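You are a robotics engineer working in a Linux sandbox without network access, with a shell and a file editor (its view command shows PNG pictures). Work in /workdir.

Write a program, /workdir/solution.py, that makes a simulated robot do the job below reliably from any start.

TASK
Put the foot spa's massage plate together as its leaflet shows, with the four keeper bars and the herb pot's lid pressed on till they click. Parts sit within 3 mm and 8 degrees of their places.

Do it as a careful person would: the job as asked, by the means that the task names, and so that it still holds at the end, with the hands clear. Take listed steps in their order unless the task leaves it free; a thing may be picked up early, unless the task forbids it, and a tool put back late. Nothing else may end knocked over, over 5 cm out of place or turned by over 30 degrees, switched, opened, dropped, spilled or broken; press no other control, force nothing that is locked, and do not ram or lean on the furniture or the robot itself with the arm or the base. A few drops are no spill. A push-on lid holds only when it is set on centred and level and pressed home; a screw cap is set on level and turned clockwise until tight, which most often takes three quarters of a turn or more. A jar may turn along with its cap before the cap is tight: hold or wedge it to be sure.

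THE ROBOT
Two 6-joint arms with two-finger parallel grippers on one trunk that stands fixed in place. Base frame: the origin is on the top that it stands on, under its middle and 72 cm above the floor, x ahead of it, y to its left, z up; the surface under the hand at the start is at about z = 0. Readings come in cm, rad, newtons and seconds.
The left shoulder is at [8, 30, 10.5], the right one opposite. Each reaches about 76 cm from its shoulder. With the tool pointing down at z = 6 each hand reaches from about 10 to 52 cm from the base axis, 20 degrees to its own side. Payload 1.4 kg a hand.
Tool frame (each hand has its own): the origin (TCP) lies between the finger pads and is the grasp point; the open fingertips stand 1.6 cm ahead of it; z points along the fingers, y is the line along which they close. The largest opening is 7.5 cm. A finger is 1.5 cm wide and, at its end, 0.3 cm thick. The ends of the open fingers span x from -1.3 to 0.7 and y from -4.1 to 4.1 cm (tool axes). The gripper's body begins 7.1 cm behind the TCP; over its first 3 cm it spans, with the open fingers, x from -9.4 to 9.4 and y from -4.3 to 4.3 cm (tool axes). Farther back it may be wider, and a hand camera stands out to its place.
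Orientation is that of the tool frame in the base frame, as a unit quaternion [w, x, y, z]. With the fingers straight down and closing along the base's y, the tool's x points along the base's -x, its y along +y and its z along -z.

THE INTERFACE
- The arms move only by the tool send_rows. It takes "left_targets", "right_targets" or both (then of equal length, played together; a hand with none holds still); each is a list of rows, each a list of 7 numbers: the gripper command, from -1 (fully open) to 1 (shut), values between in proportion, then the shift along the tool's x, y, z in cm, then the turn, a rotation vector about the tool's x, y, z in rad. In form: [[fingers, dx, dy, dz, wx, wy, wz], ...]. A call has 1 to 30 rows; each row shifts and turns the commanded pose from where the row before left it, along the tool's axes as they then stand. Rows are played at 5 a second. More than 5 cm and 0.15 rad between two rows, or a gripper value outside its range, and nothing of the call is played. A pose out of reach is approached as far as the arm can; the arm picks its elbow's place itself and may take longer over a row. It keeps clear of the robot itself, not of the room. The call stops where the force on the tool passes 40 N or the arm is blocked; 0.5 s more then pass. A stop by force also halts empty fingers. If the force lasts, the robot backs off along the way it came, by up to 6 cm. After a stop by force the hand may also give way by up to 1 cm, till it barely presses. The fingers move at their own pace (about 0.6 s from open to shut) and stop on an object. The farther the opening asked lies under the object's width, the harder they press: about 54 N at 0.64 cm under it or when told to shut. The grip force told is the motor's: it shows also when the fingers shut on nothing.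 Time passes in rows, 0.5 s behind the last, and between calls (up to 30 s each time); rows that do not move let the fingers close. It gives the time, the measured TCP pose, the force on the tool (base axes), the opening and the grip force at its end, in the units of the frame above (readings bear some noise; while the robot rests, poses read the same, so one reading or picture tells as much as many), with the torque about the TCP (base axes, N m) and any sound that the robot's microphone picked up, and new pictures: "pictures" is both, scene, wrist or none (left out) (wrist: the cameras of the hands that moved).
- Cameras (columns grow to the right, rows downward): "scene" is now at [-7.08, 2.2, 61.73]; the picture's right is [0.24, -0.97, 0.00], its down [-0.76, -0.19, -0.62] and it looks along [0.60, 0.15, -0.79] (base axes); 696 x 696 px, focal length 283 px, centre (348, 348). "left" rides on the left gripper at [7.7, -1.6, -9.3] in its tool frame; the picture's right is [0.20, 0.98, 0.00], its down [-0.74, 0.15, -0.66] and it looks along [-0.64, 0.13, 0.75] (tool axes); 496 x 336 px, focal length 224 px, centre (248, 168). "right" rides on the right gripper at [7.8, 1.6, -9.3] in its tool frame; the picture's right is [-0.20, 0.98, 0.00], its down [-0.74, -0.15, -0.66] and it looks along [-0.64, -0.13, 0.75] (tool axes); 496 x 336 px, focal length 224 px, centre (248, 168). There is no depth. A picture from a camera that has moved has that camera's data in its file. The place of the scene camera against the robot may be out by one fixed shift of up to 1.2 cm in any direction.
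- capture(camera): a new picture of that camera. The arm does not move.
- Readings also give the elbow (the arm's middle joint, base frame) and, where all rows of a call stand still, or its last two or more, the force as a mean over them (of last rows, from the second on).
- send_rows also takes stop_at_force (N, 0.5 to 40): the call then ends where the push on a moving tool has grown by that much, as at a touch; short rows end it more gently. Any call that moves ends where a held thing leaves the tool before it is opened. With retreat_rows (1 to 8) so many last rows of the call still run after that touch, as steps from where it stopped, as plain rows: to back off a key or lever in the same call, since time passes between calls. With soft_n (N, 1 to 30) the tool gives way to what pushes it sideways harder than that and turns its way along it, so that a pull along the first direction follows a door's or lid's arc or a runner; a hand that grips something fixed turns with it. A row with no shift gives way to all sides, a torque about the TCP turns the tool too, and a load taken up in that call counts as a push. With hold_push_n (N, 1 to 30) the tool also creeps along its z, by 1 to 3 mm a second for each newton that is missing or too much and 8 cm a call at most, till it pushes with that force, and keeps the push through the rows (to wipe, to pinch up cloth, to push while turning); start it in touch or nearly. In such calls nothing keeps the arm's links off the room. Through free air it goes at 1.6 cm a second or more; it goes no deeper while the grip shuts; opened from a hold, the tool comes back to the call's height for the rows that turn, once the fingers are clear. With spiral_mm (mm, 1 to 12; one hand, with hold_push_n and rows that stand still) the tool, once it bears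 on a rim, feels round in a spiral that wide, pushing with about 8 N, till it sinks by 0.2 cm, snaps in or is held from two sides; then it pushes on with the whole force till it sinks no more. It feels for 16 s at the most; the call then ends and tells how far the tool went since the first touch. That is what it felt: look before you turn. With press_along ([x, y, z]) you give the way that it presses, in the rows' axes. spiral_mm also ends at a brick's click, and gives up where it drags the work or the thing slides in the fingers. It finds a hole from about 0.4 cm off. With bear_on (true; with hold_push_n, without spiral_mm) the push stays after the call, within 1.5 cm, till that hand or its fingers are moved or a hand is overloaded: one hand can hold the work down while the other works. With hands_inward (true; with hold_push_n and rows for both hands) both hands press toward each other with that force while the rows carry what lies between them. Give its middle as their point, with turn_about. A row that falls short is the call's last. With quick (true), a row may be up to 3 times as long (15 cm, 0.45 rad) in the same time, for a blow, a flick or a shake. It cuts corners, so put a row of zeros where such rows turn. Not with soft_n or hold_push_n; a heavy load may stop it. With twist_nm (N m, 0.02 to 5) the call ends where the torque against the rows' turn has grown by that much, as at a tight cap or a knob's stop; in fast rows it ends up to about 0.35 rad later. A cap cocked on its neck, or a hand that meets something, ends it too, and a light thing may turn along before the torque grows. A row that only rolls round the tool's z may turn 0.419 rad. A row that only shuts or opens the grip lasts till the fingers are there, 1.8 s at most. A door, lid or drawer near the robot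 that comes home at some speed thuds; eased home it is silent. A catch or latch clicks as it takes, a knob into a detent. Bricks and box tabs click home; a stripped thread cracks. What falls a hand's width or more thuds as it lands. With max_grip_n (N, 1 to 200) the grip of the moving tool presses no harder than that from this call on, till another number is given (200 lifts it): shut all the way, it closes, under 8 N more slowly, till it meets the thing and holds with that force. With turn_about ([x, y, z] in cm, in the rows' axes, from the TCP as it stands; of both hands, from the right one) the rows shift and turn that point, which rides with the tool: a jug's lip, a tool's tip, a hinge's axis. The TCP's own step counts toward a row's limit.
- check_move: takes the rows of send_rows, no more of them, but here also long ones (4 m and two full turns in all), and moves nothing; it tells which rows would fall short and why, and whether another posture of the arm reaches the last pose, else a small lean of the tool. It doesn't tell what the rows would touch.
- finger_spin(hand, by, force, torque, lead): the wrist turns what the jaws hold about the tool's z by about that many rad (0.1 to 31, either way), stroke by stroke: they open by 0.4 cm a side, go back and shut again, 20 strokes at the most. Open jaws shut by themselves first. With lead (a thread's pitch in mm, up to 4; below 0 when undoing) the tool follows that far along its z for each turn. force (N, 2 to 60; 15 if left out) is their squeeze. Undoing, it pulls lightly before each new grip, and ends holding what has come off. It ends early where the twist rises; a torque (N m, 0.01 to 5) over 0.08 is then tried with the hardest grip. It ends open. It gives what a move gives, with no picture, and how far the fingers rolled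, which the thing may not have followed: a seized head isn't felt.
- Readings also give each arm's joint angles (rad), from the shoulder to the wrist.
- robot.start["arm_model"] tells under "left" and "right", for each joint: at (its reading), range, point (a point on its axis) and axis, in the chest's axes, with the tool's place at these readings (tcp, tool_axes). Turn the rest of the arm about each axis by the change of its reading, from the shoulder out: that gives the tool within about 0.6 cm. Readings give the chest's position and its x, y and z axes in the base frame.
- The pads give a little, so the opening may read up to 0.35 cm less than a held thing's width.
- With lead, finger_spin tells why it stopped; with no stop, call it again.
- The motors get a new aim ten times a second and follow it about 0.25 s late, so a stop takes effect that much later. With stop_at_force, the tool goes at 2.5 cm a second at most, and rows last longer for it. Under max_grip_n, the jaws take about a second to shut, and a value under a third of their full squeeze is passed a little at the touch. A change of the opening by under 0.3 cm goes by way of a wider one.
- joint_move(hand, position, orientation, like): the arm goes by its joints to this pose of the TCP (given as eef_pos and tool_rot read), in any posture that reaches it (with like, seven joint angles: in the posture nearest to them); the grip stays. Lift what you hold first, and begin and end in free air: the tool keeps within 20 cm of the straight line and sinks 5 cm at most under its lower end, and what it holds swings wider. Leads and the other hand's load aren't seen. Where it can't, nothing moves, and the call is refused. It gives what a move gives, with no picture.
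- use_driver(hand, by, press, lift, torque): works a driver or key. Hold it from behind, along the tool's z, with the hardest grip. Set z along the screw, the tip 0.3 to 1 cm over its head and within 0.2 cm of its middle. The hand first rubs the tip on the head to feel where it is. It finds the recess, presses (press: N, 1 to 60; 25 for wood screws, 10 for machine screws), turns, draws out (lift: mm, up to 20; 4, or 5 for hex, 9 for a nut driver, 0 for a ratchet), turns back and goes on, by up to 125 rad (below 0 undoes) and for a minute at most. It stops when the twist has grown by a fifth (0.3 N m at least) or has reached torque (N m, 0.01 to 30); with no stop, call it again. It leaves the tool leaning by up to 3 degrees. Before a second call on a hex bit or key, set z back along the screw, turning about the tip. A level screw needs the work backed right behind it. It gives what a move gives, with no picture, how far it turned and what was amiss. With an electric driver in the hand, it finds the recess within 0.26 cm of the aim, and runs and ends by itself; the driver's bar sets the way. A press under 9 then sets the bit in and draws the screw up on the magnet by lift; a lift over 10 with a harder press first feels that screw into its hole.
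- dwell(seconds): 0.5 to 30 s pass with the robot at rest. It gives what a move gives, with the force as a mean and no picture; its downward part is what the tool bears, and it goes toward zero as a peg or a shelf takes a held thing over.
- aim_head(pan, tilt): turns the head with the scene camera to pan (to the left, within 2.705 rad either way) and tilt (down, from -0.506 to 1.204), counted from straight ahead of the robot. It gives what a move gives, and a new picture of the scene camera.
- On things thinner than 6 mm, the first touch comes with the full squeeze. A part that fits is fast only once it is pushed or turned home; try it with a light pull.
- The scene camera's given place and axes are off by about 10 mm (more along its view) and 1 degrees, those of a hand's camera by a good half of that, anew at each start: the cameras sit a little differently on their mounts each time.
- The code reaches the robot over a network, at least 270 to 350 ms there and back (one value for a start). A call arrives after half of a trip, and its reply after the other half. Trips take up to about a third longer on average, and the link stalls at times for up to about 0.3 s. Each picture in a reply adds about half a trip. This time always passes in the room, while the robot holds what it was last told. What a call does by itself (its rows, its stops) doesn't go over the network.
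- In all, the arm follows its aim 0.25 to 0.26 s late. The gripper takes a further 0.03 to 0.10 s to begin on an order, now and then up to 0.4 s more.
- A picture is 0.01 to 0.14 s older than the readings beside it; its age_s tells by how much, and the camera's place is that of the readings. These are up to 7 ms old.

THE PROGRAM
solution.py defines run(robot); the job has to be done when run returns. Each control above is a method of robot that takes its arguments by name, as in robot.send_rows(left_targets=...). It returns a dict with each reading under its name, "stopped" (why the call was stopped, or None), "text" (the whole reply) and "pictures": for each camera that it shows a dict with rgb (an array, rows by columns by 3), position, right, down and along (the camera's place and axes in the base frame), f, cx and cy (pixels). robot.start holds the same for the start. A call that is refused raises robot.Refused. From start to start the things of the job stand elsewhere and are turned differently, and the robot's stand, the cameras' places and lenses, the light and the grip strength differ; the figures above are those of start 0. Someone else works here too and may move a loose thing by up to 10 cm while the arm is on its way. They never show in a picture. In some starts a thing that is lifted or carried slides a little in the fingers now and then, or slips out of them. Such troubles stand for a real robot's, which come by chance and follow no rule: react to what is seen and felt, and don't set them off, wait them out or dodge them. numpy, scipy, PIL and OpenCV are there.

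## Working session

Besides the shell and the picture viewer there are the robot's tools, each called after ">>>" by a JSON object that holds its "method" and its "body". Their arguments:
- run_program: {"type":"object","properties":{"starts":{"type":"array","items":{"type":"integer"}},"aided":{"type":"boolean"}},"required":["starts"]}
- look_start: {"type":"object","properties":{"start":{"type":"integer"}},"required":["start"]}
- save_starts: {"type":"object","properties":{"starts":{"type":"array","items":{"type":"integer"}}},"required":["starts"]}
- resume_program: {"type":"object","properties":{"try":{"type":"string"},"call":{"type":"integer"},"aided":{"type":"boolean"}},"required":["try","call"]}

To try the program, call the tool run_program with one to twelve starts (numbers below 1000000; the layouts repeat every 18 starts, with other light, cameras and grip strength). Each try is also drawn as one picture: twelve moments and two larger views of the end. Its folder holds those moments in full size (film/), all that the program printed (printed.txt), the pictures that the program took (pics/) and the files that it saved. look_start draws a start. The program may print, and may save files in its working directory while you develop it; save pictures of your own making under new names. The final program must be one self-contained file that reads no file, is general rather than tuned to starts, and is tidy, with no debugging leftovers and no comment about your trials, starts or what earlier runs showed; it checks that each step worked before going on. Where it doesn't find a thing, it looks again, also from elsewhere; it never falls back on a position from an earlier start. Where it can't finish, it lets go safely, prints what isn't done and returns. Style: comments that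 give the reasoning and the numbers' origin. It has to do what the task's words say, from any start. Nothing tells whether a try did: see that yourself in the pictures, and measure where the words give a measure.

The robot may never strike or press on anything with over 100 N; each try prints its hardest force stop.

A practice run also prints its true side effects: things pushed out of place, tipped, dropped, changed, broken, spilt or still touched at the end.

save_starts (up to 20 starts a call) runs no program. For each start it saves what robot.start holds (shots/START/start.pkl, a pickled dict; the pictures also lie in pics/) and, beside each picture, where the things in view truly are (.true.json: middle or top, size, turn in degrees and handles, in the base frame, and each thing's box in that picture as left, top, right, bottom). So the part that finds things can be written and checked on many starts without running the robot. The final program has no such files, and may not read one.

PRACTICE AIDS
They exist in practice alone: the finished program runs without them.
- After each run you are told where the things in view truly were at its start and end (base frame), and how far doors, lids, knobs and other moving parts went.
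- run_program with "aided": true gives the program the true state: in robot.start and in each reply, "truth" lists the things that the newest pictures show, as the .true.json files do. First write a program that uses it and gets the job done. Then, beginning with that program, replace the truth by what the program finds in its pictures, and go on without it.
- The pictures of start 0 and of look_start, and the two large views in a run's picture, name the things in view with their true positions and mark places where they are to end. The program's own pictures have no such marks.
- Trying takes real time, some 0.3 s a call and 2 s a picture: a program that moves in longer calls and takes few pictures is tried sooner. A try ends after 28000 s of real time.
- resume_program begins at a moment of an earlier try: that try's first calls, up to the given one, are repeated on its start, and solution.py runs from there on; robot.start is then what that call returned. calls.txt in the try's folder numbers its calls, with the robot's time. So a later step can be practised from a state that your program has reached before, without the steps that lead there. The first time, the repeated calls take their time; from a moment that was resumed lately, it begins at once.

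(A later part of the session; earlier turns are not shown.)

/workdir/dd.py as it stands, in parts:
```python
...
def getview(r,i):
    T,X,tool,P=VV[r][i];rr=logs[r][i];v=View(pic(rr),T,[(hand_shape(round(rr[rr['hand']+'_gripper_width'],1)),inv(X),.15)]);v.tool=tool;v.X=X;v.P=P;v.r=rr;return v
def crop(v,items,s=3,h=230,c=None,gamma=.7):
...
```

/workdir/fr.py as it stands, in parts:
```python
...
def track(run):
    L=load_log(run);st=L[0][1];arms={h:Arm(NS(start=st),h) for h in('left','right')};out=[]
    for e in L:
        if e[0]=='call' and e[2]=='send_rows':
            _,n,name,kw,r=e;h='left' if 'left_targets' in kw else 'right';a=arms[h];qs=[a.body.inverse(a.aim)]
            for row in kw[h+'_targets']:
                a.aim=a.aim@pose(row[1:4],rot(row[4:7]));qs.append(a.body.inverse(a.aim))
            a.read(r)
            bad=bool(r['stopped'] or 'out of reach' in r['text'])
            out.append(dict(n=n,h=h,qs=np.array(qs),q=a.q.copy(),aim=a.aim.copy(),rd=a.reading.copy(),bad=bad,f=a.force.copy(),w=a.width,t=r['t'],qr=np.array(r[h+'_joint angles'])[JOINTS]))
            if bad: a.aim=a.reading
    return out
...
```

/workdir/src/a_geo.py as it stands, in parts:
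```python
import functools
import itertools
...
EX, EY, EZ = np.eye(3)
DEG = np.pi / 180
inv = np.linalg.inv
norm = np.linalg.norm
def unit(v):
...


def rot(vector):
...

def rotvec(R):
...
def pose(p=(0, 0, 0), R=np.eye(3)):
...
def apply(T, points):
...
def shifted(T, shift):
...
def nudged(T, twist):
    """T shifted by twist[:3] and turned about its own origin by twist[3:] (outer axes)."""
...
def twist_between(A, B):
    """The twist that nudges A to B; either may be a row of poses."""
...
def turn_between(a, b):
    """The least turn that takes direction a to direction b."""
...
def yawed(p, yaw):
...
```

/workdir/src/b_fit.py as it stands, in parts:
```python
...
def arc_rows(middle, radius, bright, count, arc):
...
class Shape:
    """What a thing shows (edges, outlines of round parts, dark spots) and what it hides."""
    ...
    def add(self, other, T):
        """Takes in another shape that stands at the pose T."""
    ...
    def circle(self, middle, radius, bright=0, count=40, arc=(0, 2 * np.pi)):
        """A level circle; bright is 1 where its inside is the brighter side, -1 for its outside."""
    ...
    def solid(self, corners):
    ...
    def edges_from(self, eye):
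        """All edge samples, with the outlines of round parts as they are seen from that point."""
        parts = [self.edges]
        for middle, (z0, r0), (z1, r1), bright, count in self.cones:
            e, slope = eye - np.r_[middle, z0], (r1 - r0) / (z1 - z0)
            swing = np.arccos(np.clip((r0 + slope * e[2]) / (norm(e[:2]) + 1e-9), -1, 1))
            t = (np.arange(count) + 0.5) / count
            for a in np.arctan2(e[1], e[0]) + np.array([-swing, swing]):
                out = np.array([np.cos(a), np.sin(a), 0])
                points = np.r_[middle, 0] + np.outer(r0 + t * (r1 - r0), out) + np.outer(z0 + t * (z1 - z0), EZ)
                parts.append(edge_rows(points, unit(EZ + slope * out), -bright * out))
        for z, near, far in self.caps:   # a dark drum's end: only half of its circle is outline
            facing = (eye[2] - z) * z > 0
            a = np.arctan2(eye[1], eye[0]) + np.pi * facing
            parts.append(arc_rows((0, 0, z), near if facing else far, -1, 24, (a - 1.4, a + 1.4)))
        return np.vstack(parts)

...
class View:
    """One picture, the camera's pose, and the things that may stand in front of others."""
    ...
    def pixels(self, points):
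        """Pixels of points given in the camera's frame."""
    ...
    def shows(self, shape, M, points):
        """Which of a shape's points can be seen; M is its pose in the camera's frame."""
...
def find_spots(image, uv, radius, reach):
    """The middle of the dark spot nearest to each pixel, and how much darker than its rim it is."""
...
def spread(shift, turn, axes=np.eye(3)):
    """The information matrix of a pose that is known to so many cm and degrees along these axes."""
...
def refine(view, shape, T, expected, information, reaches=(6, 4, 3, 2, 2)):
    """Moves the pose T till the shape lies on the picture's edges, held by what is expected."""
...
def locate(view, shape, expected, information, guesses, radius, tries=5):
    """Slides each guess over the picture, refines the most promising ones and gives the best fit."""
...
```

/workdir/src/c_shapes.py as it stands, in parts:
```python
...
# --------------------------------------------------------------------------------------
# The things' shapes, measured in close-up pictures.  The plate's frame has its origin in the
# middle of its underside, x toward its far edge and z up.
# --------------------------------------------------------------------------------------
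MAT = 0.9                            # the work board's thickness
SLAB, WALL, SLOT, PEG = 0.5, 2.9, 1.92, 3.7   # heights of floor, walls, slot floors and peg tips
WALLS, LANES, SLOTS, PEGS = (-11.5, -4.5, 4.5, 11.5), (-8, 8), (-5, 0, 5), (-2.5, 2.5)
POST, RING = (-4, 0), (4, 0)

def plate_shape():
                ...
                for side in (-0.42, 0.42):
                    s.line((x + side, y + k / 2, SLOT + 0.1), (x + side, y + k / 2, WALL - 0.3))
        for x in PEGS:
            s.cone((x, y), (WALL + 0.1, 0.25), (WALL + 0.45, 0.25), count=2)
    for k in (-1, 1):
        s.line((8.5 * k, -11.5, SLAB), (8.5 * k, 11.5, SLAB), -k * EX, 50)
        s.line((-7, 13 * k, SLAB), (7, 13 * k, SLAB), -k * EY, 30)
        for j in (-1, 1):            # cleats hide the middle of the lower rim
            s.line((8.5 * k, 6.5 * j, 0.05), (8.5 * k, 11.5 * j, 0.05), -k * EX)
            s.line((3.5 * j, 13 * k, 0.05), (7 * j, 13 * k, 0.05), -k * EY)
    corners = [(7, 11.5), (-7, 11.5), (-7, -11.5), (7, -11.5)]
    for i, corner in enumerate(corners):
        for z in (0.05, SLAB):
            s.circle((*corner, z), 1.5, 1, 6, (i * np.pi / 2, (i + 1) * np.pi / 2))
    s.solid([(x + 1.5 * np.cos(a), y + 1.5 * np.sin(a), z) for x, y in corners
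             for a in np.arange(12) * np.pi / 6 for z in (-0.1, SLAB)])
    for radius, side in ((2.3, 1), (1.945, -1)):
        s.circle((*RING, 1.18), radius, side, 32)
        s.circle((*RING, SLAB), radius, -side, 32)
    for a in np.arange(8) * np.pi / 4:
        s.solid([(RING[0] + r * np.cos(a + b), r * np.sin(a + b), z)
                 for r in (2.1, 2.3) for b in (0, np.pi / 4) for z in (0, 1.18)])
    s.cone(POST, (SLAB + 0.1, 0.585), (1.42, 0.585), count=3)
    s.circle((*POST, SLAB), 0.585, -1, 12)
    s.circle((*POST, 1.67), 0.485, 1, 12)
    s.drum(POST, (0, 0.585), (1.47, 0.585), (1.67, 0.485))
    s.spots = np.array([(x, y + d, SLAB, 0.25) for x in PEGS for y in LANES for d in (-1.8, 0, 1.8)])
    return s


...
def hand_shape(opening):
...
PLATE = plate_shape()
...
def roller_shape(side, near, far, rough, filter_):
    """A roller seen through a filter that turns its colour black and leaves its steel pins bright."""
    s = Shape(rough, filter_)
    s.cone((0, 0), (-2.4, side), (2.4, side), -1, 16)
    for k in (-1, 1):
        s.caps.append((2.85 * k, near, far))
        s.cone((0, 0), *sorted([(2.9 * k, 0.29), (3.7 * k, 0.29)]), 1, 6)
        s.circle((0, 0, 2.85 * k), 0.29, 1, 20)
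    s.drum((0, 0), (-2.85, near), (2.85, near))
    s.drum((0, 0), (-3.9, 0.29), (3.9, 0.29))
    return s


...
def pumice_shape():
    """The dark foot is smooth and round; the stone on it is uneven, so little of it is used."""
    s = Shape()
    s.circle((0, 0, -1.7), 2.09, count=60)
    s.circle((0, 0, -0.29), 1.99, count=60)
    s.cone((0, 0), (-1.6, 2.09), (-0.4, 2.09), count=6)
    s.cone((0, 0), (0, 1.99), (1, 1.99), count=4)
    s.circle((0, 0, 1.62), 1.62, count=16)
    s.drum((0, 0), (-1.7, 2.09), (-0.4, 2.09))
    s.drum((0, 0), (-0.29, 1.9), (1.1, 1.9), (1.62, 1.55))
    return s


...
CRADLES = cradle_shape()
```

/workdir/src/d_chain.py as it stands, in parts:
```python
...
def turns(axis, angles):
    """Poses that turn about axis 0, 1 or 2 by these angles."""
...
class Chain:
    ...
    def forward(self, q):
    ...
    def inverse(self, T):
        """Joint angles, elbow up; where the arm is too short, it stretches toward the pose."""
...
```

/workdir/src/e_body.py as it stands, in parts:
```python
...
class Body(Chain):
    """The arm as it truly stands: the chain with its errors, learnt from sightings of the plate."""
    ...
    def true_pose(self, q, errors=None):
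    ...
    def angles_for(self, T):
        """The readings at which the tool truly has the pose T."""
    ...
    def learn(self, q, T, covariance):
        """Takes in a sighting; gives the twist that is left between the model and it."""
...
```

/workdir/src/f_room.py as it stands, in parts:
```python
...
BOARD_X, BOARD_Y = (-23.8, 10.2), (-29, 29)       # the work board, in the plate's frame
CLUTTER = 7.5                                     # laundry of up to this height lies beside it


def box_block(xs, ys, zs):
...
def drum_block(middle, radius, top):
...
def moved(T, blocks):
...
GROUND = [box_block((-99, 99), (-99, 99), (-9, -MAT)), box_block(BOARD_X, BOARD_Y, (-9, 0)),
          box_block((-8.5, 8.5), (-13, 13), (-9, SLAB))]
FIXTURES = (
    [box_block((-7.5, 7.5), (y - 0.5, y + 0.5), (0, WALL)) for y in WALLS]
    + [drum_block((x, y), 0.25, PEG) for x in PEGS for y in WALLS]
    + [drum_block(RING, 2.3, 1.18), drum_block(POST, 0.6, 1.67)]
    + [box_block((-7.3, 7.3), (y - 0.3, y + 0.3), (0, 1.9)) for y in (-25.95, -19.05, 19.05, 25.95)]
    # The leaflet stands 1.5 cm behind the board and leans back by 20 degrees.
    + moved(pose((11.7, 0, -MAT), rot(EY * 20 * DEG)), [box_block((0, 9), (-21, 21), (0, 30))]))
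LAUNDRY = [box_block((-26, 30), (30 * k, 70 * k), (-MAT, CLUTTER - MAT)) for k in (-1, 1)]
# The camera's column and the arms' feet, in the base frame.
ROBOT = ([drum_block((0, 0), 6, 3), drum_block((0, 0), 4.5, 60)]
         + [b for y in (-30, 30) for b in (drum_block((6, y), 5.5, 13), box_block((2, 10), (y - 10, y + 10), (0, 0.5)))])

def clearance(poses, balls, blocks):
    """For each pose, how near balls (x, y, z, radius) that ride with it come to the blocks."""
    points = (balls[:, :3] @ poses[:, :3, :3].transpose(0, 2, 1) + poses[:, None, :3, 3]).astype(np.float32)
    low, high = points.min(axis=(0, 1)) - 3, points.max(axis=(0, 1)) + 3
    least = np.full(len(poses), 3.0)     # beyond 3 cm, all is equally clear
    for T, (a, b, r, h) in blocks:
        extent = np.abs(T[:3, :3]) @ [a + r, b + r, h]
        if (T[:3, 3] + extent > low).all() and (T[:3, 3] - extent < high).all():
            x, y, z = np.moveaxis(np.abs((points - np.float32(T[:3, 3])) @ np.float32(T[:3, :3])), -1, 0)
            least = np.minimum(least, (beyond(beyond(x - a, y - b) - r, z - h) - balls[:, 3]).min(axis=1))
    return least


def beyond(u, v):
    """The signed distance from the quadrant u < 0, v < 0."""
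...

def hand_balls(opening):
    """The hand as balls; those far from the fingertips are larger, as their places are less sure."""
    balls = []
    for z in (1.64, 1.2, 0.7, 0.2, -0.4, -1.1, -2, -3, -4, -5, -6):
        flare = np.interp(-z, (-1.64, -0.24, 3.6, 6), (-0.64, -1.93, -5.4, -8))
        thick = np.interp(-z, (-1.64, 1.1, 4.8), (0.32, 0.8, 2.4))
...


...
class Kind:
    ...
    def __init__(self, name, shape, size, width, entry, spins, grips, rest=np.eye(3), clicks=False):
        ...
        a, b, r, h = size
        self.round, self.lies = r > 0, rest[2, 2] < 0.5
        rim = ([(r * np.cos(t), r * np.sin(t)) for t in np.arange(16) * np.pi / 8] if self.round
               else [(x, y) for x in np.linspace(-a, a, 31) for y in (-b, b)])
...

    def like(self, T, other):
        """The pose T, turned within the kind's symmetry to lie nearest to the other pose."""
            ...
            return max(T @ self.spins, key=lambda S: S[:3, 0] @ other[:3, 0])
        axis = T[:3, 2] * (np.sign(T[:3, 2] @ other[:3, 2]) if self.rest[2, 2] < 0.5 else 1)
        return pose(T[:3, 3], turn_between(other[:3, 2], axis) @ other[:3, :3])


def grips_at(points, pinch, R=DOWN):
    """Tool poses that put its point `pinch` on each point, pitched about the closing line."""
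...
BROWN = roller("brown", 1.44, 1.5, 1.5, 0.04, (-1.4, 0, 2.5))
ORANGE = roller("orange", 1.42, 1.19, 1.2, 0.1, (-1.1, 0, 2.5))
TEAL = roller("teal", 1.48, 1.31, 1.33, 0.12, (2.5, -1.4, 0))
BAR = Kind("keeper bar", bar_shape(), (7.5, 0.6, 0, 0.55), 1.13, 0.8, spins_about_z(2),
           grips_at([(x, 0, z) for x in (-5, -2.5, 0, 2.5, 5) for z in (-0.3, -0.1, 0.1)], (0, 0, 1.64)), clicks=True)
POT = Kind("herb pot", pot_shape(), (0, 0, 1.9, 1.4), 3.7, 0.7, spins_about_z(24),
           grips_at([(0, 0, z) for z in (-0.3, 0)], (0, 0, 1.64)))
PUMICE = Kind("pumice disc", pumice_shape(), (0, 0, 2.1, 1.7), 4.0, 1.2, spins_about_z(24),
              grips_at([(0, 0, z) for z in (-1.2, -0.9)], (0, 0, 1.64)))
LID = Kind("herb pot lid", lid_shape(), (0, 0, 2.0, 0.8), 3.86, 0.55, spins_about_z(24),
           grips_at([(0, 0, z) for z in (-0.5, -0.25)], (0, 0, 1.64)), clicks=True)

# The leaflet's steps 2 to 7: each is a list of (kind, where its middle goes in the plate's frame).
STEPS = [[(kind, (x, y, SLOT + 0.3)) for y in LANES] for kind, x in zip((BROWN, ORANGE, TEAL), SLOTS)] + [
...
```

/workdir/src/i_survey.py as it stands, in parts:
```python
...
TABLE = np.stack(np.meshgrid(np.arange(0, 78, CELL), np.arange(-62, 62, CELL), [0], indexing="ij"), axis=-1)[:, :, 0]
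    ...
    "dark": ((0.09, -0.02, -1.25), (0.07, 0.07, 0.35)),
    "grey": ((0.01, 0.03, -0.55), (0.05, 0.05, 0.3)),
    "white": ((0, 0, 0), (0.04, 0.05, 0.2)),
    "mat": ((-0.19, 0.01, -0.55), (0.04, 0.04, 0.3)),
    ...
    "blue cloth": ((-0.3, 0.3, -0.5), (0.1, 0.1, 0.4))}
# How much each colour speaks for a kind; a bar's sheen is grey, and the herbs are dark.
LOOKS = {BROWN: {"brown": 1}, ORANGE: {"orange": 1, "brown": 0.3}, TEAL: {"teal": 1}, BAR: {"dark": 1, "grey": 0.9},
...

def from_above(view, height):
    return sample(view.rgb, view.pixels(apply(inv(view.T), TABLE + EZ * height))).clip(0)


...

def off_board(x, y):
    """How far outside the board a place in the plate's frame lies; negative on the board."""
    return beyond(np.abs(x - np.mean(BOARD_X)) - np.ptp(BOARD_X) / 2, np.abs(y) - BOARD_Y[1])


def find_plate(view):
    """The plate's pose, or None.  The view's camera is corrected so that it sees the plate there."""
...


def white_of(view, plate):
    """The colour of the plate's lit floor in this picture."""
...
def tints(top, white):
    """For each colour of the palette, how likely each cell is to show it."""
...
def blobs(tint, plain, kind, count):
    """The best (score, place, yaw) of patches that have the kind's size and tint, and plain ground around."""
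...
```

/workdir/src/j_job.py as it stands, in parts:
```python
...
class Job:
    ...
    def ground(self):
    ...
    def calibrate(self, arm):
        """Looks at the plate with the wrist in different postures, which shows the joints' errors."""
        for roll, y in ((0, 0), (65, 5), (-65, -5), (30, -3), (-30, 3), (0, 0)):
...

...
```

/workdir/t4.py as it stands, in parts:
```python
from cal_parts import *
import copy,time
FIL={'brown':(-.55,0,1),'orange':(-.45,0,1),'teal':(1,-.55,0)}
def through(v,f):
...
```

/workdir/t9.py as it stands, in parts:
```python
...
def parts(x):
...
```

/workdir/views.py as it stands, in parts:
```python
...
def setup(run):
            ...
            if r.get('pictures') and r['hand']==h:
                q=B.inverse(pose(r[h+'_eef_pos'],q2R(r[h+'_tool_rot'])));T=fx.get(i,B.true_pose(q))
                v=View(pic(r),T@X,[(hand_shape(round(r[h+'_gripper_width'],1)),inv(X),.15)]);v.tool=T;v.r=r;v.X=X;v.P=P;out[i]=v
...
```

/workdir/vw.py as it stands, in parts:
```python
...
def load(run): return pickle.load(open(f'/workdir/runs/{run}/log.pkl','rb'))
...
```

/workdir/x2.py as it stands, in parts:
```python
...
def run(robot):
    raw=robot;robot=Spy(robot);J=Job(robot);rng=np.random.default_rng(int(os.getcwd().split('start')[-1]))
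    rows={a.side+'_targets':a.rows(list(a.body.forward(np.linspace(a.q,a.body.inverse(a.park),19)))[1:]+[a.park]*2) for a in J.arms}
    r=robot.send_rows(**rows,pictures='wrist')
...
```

View /workdir/v/a.png

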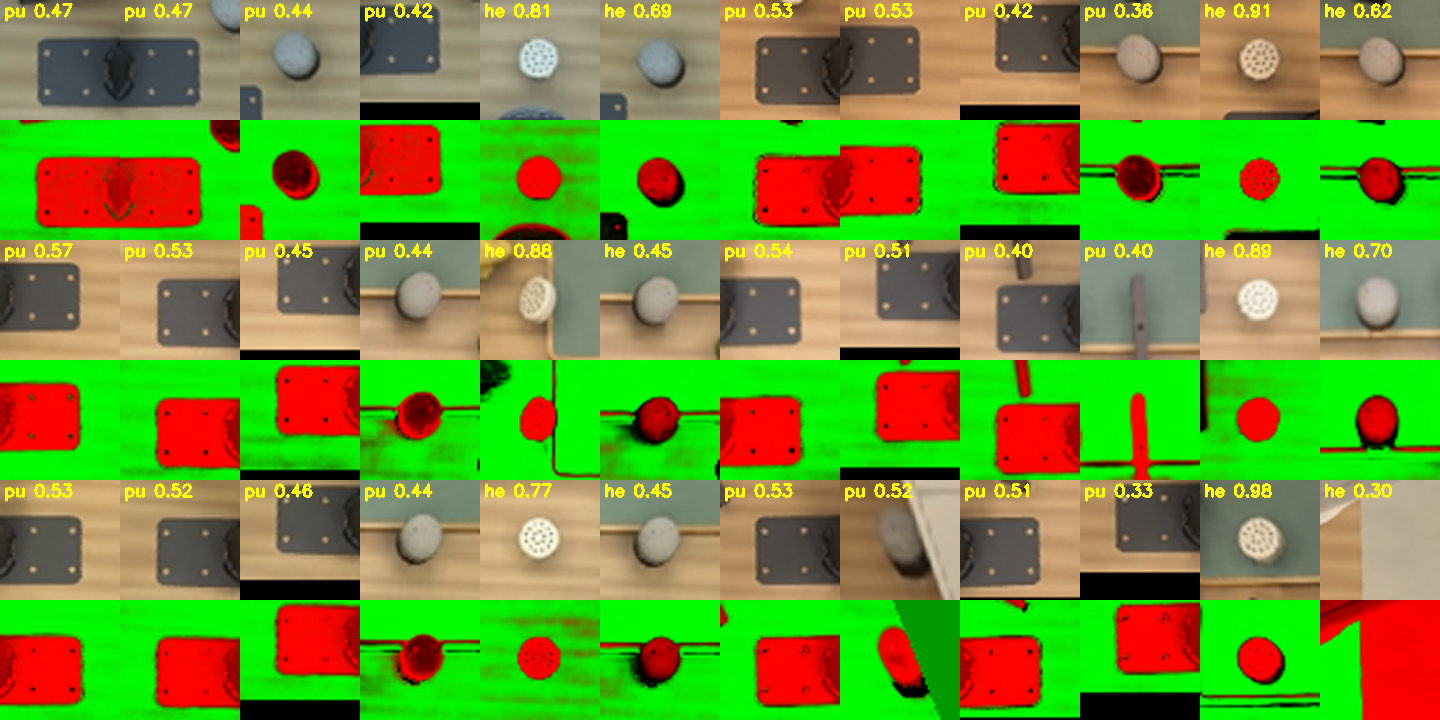

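```bash
cd /workdir; cp -r src src_010; python3 - <<'E'
def sub(p,*pairs):
    s=open(p).read()
    for a,b in pairs:
        assert a in s,(p,a);s=s.replace(a,b)
    open(p,'w').write(s)
sub('src/a_geo.py',("import functools","import copy\nimport functools"))
sub('src/b_fit.py',
("""        for z, near, far in self.caps:   # a dark drum's end: only half of its circle is outline
            facing = (eye[2] - z) * z > 0
            a = np.arctan2(eye[1], eye[0]) + np.pi * facing
            parts.append(arc_rows((0, 0, z), near if facing else far, -1, 24, (a - 1.4, a + 1.4)))""",
"""        for z, near, far, bright in self.caps:       # a drum's end: only half of its circle is outline
            facing = (eye[2] - z) * z > 0
            a = np.arctan2(eye[1], eye[0]) + np.pi * facing
            parts.append(arc_rows((0, 0, z), near if facing else far, bright, 24, (a - 1.4, a + 1.4)))"""))
sub('src/c_shapes.py',
("The plate's frame has its origin in the\n# middle of its underside, x toward","The plate's frame has its origin on the\n# mat under its middle, x toward"),
("0.5, 2.9, 1.92, 3.7 ","0.6, 3.0, 2.02, 3.8 "),("* j, 0.05)","* j, 0.15)"),("* k, 0.05)","* k, 0.15)"),("(0.05, SLAB)","(0.15, SLAB)"),("(-0.1, SLAB)","(0, SLAB)"),
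("(*RING, 1.18)","(*RING, RING_TOP)"),("(0, 1.18)","(0, RING_TOP)"),("(1.42, 0.585)","(POST_TOP - 0.25, 0.585)"),("(*POST, 1.67)","(*POST, POST_TOP)"),
("(1.47, 0.585), (1.67, 0.485)","(POST_TOP - 0.2, 0.585), (POST_TOP, 0.485)"),
("POST, RING = (-4, 0), (4, 0)","POST, RING, POST_TOP, RING_TOP = (-4, 0), (4, 0), 1.77, 1.28"),
("s.caps.append((2.85 * k, near, far))","s.caps.append((2.85 * k, near, far, -1))"),
("    s.circle((0, 0, 1.62), 1.62, count=16)\n","    s.caps.append((1.45, 1.8, 1.8, 0))\n"))
sub('src/f_room.py',
("CLUTTER = 7.5                                     # laundry of up to this height lies beside it\n",""),
("drum_block(RING, 2.3, 1.18), drum_block(POST, 0.6, 1.67)]","drum_block(RING, 2.3, RING_TOP), drum_block(POST, 0.6, POST_TOP)]"),
("""19.05, 25.95)]
    # The leaflet stands 1.5 cm behind the board and leans back by 20 degrees.
    + moved(pose((11.7, 0, -MAT), rot(EY * 20 * DEG)), [box_block((0, 9), (-21, 21), (0, 30))]))
LAUNDRY = [box_block((-26, 30), (30 * k, 70 * k), (-MAT, CLUTTER - MAT)) for k in (-1, 1)]
""","""19.05, 25.95)])
# The leaflet stands 1.5 cm behind the board and leans back by 20 degrees.
LEAFLET = moved(pose((11.7, 0, -MAT), rot(EY * 20 * DEG)), [box_block((0, 9), (-21, 21), (0, 30))])
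# What a hand passes over on its way: a loose part may lie anywhere, and laundry beside the board.
CLUTTER = ([box_block((-99, 99), (-99, 99), (-9, 4.2))]
           + [box_block((-26, 30), (31 * k, 70 * k), (-9, 9.6)) for k in (-1, 1)])
"""),
("""

def clearance(""","""# The robot's own guard against meeting itself is coarser than that.  These blocks, balls on the
# hand and a tube round the upper arm match what check_move refuses to within about 1 cm.
GUARDED = ([drum_block((-2, 0), 1, 60), drum_block((0, 0), 3.6, 5.2)]
           + [b for y in (-30, 30) for b in (drum_block((6, y), 3.5, 14), box_block((4.2, 7.8), (y - 9, y + 9), (0, 5)))])
GUARD = np.array([(x, y * k, z, r) for k in (-1, 1) for x, y, z, r in
                  ((0, 2.5, 0.3, 2.7), (-3, 1.2, -7, 7.5), (8.3, 1.6, -12.8, 2.9), (-7.3, 4.6, -17.6, 3.2))])
UPPER_ARM = 2.9


def clearance("""),
("def hand_balls(opening):",'''def off_board(x, y):
    """How far outside the board a place in the plate's frame lies; negative on the board."""
    return beyond(np.abs(x - np.mean(BOARD_X)) - np.ptp(BOARD_X) / 2, np.abs(y) - BOARD_Y[1])


def hand_balls(opening):'''),
("self.round, self.lies = r > 0, rest[2, 2] < 0.5","self.round, self.lies = r > 0, rest[2, 2] < 0.5\n        self.height = r if self.lies else h      # of its middle over the ground"),
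("if self.rest[2, 2] < 0.5 else 1)","if self.lies else 1)"),
("(-5, -2.5, 0, 2.5, 5)","(-2.5, 0, 2.5)"))
s=open('src/f_room.py').read();a=s.index("# The leaflet's steps 2 to 7")
s=s[:a]+'''# The leaflet's steps 2 to 7, in order: each kind, and where its parts' middles go in the plate's frame.
STEPS = {BROWN: [(SLOTS[0], y, SLOT + 0.3) for y in LANES],
         ORANGE: [(SLOTS[1], y, SLOT + 0.3) for y in LANES],
         TEAL: [(SLOTS[2], y, SLOT + 0.3) for y in LANES],
         BAR: [(0, y, WALL + 0.55) for y in WALLS],
         POT: [(*RING, SLAB + 1.4)],
         PUMICE: [(*POST, SLAB + 1.7)],
         LID: [(*RING, SLAB + 2.8 + 0.3)]}
'''
open('src/f_room.py','w').write(s)
s=open('src/i_survey.py').read();a=s.index("def off_board");b=s.index("def find_plate");s=s[:a]+s[b:]
s=s.replace('"grey": ((0.01, 0.03, -0.55), (0.05, 0.05, 0.3))','"grey": ((0, 0.04, -0.45), (0.05, 0.05, 0.3))').replace('"white": ((0, 0, 0), (0.04, 0.05, 0.2))','"white": ((0, 0, 0.08), (0.04, 0.05, 0.17))')
a=s.index("# How much each");b=s.index("def from_above")
s=s[:a]+'''# How much each colour speaks for a kind, the most distinct kinds first.  The herbs are dark, and
# a bar has a grey sheen.
LOOKS = {BROWN: {"brown": 1}, ORANGE: {"orange": 1, "brown": 0.3}, TEAL: {"teal": 1}, POT: {"green": 1.2, "dark": 0.3},
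         LID: {"white": 1.1}, BAR: {"dark": 1, "grey": 0.9}, PUMICE: {"grey": 1, "dark": 0.6, "white": 0.6}}


'''+s[b:]
open('src/i_survey.py','w').write(s)
E
cat > src/g_arm.py <<'E'
from f_room import *
# --------------------------------------------------------------------------------------
# An arm's moves.  "Aims" are commanded poses; all other poses are true ones.
# --------------------------------------------------------------------------------------

OPEN = 7.5                           # the fingers' largest opening
GRIP_N = 30                          # enough to press a part home by friction, which takes under 15 N


class Trouble(Exception):
    """A step did not work out; the caller may try again."""


def way_out(T):
    """The most upward direction along which the fingers slide past what lies between them."""
    y = T[..., :3, 1]
    return unit(EZ - y[..., 2:] * y)


class Arm:
    def __init__(self, robot, side):
        self.robot, self.side = robot, side
        self.body = Body(robot.start, side)
        self.snaps = self.pops = 0       # how often a part was heard to click on, and to come off
        self.read(robot.start)
        self.aim, self.opening = self.reading, OPEN
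        self.trail = np.zeros(6)         # by how much the aim leads the reading in a slow descent
        self.residual = np.zeros(6)      # by how much the last sighting corrects the body model here
        self.load, self.hold = None, None    # the part in the fingers, and its pose in the tool's frame
        self.failures = []               # tool poses at which something went wrong
        self.mount = self.find_mount(robot.start["pictures"][side])
        self.white = None                # the plate's colour in this camera
        self.park = self.leaning((16, 54 * np.sign(self.body.base[1, 3]), 14), 5 * DEG, 0)

    def read(self, reply):
        w, x, y, z = reply[self.side + "_tool_rot"]
        self.reading = pose(reply[self.side + "_eef_pos"], Rotation.from_quat([x, y, z, w]).as_matrix())
        self.q = self.body.inverse(self.reading)
        self.width = reply[self.side + "_gripper_width"]
        heard = str(reply.get("heard"))
        self.snaps += heard.count("snap")
        self.pops += heard.count("pop")

    def find_mount(self, picture):
        """The camera's true pose on the hand, from where it sees the open fingers."""
        view = View(picture)
        view.T = inv(self.reading) @ view.told
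        guesses = [pose(view.T[:3, 2] * depth) for depth in np.arange(-1.6, 1.7, 0.4)]
        return inv(locate(view, hand_shape(OPEN), np.eye(4), spread(0.9, 0.6), guesses, 50, 9).T) @ view.T

    @property
    def tool(self):
        return nudged(self.body.true_pose(self.q), self.residual)

    def leaning(self, place, pitch, roll):
        """The tool pointing down, pitched outward from the arm's foot and rolled about its axis."""
        x, y = np.array(place[:2]) - self.body.base[:2, 3]
        return pose(place, rot(EZ * np.arctan2(y, x)) @ rot(-EY * pitch) @ rot(EZ * roll) @ DOWN)

    def rows(self, aims):
        steps = inv([self.aim] + aims[:-1]) @ aims
        fingers = np.full(len(steps), 1 - 2 * self.opening / OPEN)
        return {self.side + "_targets": np.c_[fingers, steps[:, :3, 3], rotvec(steps[:, :3, :3])].tolist()}

    def play(self, aims, **options):
        """Sends the aims, and gives the last reply."""
        for first in range(0, len(aims), 30):
            some = aims[first:first + 30]
            reply = self.robot.send_rows(**self.rows(some), **options)
            self.read(reply)
            self.aim = some[-1]
            short = "out of reach" in reply["text"]
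            if short or reply["stopped"]:
                self.aim, self.trail = self.reading, np.zeros(6)     # the robot does the same
            if self.load and self.width < self.load.kind.width - 0.5:
                raise Trouble(f"the {self.load.kind.name} slipped out of the fingers")
            if reply["stopped"]:
                raise Trouble(reply["stopped"])
            if short and norm(twist_between(self.reading, some[-1]) / np.repeat([2, 0.2], 3)) > 1:
                raise Trouble(f"the {self.side} hand fell short")
        return reply

    def look(self):
        """A picture from the hand at rest."""
        picture = self.play([self.aim], pictures="wrist")["pictures"][self.side]
        return View(picture, self.tool @ self.mount, [(hand_shape(round(self.width, 1)), inv(self.mount), 0.15)])

    def set_fingers(self, opening):
        self.opening = min(opening, OPEN)
        self.play([self.aim] * 4, max_grip_n=GRIP_N)

    def aim_for(self, T):
        return nudged(self.body.forward(self.body.angles_for(nudged(T, -self.residual))), self.trail)

    def line(self, *legs):
        """Aims along straight lines; each leg is a pose and the cm that a row takes toward it."""
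        aims = [self.aim]
        for T, pace in legs:
            start = aims[-1]
            twist = twist_between(start, self.aim_for(T))
            count = int(max(norm(twist[:3]) / pace, norm(twist[3:]) / (0.1 * min(pace, 1))) + 0.999) or 1
            aims += [nudged(start, twist * (k + 1) / count) for k in range(count)]
        return aims[1:]

    def glide(self, *legs):
        aims = self.line(*legs)
        self.play(aims + aims[-1:])

    def is_at(self, T, within):
        """Height counts little: the joints stick and slip by up to 3 mm that way, which does no harm."""
        miss = twist_between(self.tool, T)
        return norm(miss[:2]) < within and abs(miss[2]) < 0.3 and norm(miss[3:]) < 20 * DEG * within

    def settle(self, T, within):
        """Brings the tool to T despite the joints' friction.

        The arm trails its aim by about the same amount whenever it has come slowly straight down.
        So it comes down to T, and hops up and comes down again with that amount added.
        """
        most = np.repeat([0.9, 0.06], 3)         # more than this is a touch, not friction
        for _ in range(4):
            top = shifted(T, 0.6 * EZ)
            self.glide((top, 0.7), (top, 1), (T, 0.21))
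            self.trail = np.clip(twist_between(self.reading, self.aim), -most, most)
            if self.is_at(T, within):
                break

    def balls(self):
        balls = hand_balls(max(self.width, self.opening))
        if self.load:
            own = self.load.kind.balls
            balls = np.vstack([balls, np.c_[apply(self.hold, own[:, :3]), own[:, 3]]])
        return balls

    def guard_gap(self, q):
        """For each row of joint angles, how far the robot's guard is from stopping the hand."""
        poses, joints = self.body.forward(q), self.body.joints(q)
        points = GUARD[:, :3] @ poses[:, :3, :3].transpose(0, 2, 1) + (poses[:, :3, 3] - joints[:, 0])[:, None]
        link = (joints[:, 1] - joints[:, 0])[:, None]
        along = np.clip((points * link).sum(axis=2) / (link * link).sum(axis=2), 0, 1)[..., None]
        own = (norm(points - along * link, axis=2) - GUARD[:, 3]).min(axis=1) - UPPER_ARM
        return np.minimum(own, clearance(poses, GUARD, GUARDED))

    def sweep(self, stops):
        """Joint angles along straight lines in joint space, in steps that one row may take."""
        path = [stops[0]]
        for a, b in zip(stops, stops[1:]):
            poses = self.body.forward(np.linspace(a, b, 9))
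            steps = twist_between(poses[:-1], poses[1:])
            count = int(8 * max(norm(steps[:, :3], axis=1).max() / 3, norm(steps[:, 3:], axis=1).max() / 0.135)) + 1
            path += list(np.linspace(a, b, count + 1)[1:])
            if norm(b - a) > 0.02:
                path.append(b)           # the arm follows late, and would cut the corner
        return np.array(path)

    def route(self, T, blocks, clutter):
        """Aims to T: up, across and down, as low as keeps 1.5 cm from everything.

        Near the robot itself, the hand first draws away toward the middle of its workspace.
        """
        body, balls = self.body, self.balls()
        first, last = body.inverse(self.aim), body.angles_for(T)
        ends = np.array([body.true_pose(first), T])
        wanted = min(1.5, clearance(ends, balls, blocks).min() - 0.1)
        guard_wanted = min(1, self.guard_gap(np.array([first, last])).min() - 0.1)
        near = norm(twist_between(*ends) / np.repeat([6, 0.7], 3)) < 1
        routes = []
        for detour, height in itertools.product((False, True), (0, 8, 10, 12, 14, 17)):
            raised = shifted(ends, np.outer(np.maximum(height - ends[:, 2, 3], 0), EZ))
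            high = list(np.clip(body.angles_for(raised), body.limits[:, 0] + 0.04, body.limits[:, 1] - 0.04))
            if detour:
                middle = self.leaning((30, 0.6 * body.base[1, 3], max(height, 14)), 10 * DEG, 0)
                high.insert(1, np.r_[body.inverse(middle)[:5], (first[5] + last[5]) / 2])
            path = self.sweep([first, *high, last])
            gap = min(clearance(body.true_pose(path), balls, blocks).min() - wanted,
                      self.guard_gap(path).min() - guard_wanted,
                      0 if near else clearance(body.true_pose(self.sweep(high)), balls, clutter).min())
            routes.append((gap, path[1:]))
            if gap >= 0:
                break
        return list(body.forward(max(routes, key=lambda route: route[0])[1]))

    def travel(self, T, blocks, clutter):
        aims = self.route(T, blocks, clutter)
        self.trail, self.residual = self.trail * np.r_[EZ, 0, 0, 0], np.zeros(6)
        self.play(aims)

    def is_allowed(self, standoff, T, blocks, clutter):
        """Asks the robot whether the hand may come to T, with 5 mm to spare all round."""
        aims = self.route(standoff, blocks, clutter)
        aims = aims[::-1][::len(aims) // 24 + 1][::-1]
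        aims += [self.aim_for(shifted(T, 0.5 * way)) for way in (0 * EX, EX, EY, -EX, -EY)]
        return "fall short" not in self.robot.check_move(**self.rows(aims))["text"]
E
cat > src/h_plan.py <<'E'
from g_arm import *
# --------------------------------------------------------------------------------------
# Choosing grips.
# --------------------------------------------------------------------------------------

STANDOFF = 4.5                       # the hand looks from this far before it reaches for a part
TAKE_GAP, LEAVE_GAP = 1.2, 0.6       # how much wider than a part the fingers come, and go


def awkwardness(arm, poses, opening, ground, blocks, near=None):
    """A cost for coming down to each tool pose with the fingers so far open; inf if it can't be done.

    Each term is about 1 where its matter begins to be a nuisance.
    """
    body, flat = arm.body, poses.reshape(-1, 4, 4)
    cost = np.full(len(flat), np.inf)
    out = way_out(flat)
    q, raised = (body.angles_for(shifted(flat, out * d)) for d in (0, STANDOFF))
    slack = np.minimum(body.slack(q), body.slack(raised))
    tilt = np.arccos(np.clip(-flat[:, 2, 2], -1, 1))
    can = np.flatnonzero((slack > 0.04) & (tilt < 62 * DEG))
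    balls = hand_balls(opening)
    if len(can):
        can = can[clearance(flat[can], balls, ground) > 0.08]
    if len(can):
        T = flat[can]
        gap = np.min([clearance(shifted(T, out[can] * d), balls, blocks) for d in (0, 1.5)], axis=0)
        guard = np.minimum(arm.guard_gap(q[can]), arm.guard_gap(raised[can]))
        # The camera judges places best when it looks down steeply.
        slant = np.arccos(unit(T[:, :3, :3] @ arm.mount[:3, 3])[:, 2])
        total = ((tilt[can] / (25 * DEG)) ** 2 + 0.3 / (np.abs(gap) + 0.05) + (0.2 / slack[can]) ** 2
                 + np.maximum(2.5 - guard, 0) ** 2 + (np.maximum(slant - 42 * DEG, 0) / (12 * DEG)) ** 2)
        for failure in arm.failures:     # another try is made in another way
            total += 6 * np.exp(-((twist_between(T, failure) / np.repeat([4, 0.4], 3)) ** 2).sum(axis=1))
        if near is not None:             # no change of mind for a small gain
            total += np.minimum(norm(twist_between(T, near)[:, 3:], axis=1) / 0.3, 2)
        cost[can] = np.where((gap > 0.03) & (guard > -0.5), total, np.inf)
    return cost.reshape(poses.shape[:-2])


def best_grips(arm, kind, T, grips, gap, ground, blocks, near=None):
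    """For each grip on a part at T: the least cost over the part's spins, and that tool pose."""
    poses = T @ kind.spins @ grips[:, None]
    cost = awkwardness(arm, poses, kind.width + gap, ground, blocks, near)
    return cost.min(axis=1), poses[np.arange(len(cost)), cost.argmin(axis=1)]
E
cat > src/j_bench.py <<'E'
from i_survey import *
# --------------------------------------------------------------------------------------
# The bench: where everything is known to be, and how pictures tell that.
# --------------------------------------------------------------------------------------


class Part:
    def __init__(self, kind, T):
        self.kind, self.T = kind, T
        self.upright = True              # a bar may lie on its side or on its back; T leaves that out


class Seat:
    def __init__(self, kind, T):
        self.kind, self.T, self.filled = kind, T, False


def level_pose(kind, place, yaw):
    """A part at rest, with its long side along that yaw."""
    return yawed(place, yaw + kind.lies * np.pi / 2) @ pose(R=kind.rest)


def merit(fit):
    """Of two equally clean fits, the one that explains more is the likelier."""
    return fit.share * fit.count ** 0.25


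class Bench:
    def __init__(self, plate):
        self.plate = plate               # all sightings are referred to this pose
        self.seats = [Seat(kind, plate @ pose(p, kind.rest)) for kind, places in STEPS.items() for p in places]
        self.loose = []
        self.ground, self.clutter = moved(plate, GROUND), moved(plate, CLUTTER)
        self.misses = []                 # (kind, place) where a close look found no such part

    def things(self, but=None):
        """The parts as blocks."""
        return [(thing.T, thing.kind.size) for thing in self.loose + self.filled() if thing is not but]

    def blocks(self, but=None):
        return moved(self.plate, FIXTURES + LEAFLET) + ROBOT + self.things(but)

    def filled(self):
        return [seat for seat in self.seats if seat.filled]

    def free(self, kind):
        return [seat for seat in self.seats if seat.kind is kind and not seat.filled]

    def missing(self, kind):
        return len(self.free(kind)) - sum(part.kind is kind for part in self.loose)

    def rested(self, kind, T):
        """T raised or lowered till the part just touches the board or the table."""
        x, y, z = apply(inv(self.plate) @ T, kind.balls[:, :3]).T
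        return shifted(T, EZ * (np.where(off_board(x, y) < 0, 0, -MAT) - z).max())

    # ---- From afar.

    def in_sight(self, view, blocks):
        """Which cells of the table the picture shows past these blocks."""
        screen = Shape()
        for T, (a, b, r, h) in blocks:
            screen.solid(apply(T, list(itertools.product((-a - r, a + r), (-b - r, b + r), (-h, h)))))
        view = copy.copy(view)
        view.screens = view.screens + [(screen, inv(view.T), 0.8)]
        coarse = TABLE[2::4, 2::4] + EZ * 1.6
        seen = view.shows(Shape(), inv(view.T), coarse.reshape(-1, 3)).reshape(coarse.shape[:2])
        return np.kron(seen, np.ones((4, 4))) > 0

    def spot(self, view, white, blocks=()):
        """Adds those of the parts not yet accounted for that the picture shows."""
        tint = tints(from_above(view, 1.6), white)           # 1.6: the height of most parts' middles
        x, y, _ = np.moveaxis(apply(inv(self.plate), TABLE), -1, 0)
        on_plate = (np.abs(x - 0.5) < 10) & (np.abs(y) < 14.5)
        plain = tint["mat"] + tint["wood"] + on_plate * (tint["white"] + tint["grey"])
        tint["white"], tint["grey"] = tint["white"] * ~on_plate, tint["grey"] * ~on_plate
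        eye = view.T[:3, 3]
        for kind, looks in LOOKS.items():
            if self.missing(kind) > 0:
                seen = self.in_sight(view, ROBOT + moved(self.plate, LEAFLET) + self.things() + list(blocks))
                found = blobs(seen * sum(weight * tint[colour] for colour, weight in looks.items()),
                              np.where(seen, plain, 0.6), kind, self.missing(kind) + 2)
                ranked = []
                for score, place, yaw in found:
                    height = self.rested(kind, level_pose(kind, place, yaw))[2, 3]
                    place = eye + (place + EZ * 1.6 - eye) * (eye[2] - height) / (eye[2] - 1.6)
                    score -= 0.12 * sum(k is kind and norm(p - place) < 2.5 for k, p in self.misses)
                    ranked.append((score, Part(kind, level_pose(kind, place, yaw))))
                # Parts in the open score 0.5 to 0.9; the edges of other things up to about 0.45.
                ranked.sort(key=lambda pair: -pair[0])
                least = 0.48 if kind is BAR else 0.3
                self.loose += [part for score, part in ranked[:self.missing(kind)] if score > least]

    # ---- From close by, with a hand's camera.

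    def look(self, arm):
        """A picture whose camera pose is corrected by the plate, where enough of that shows."""
        view = arm.look()
        hand = view.screens
        model, covers = copy.deepcopy(PLATE), [(arm.load.kind, arm.tool @ arm.hold)] if arm.load else []
        for seat in self.filled():
            if seat.kind is BAR:         # a bar that has clicked sits exactly, and stands in for its wall
                model.add(BAR.shape, inv(self.plate) @ seat.T)
            else:
                covers.append((seat.kind, seat.T))
        view.screens = hand + [(kind.shape, inv(view.T) @ T, 0.25) for kind, T in covers]
        view.fixed = self.fix(arm, view, model)
        if view.fixed and arm.white is None:
            arm.white = white_of(view, self.plate)
        view.screens = hand
        return view

    def fix(self, arm, view, model):
        """Learns the tool's true pose from the plate in the picture; tells whether that worked."""
        tool, doubt = arm.tool, arm.body.doubt(arm.q)
        lever = np.eye(6)                # from a twist of the plate to the same twist at the tool
        lever[:3, 3:] = np.cross(np.eye(3), self.plate[:3, 3] - tool[:3, 3])
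        prior = lever.T @ inv(9 * doubt) @ lever
        unsure = np.sqrt(np.trace(doubt[3:, 3:])) > 1.5 * DEG
        fit = refine(view, model, self.plate, self.plate, prior, (8, 5, 3, 2, 2))
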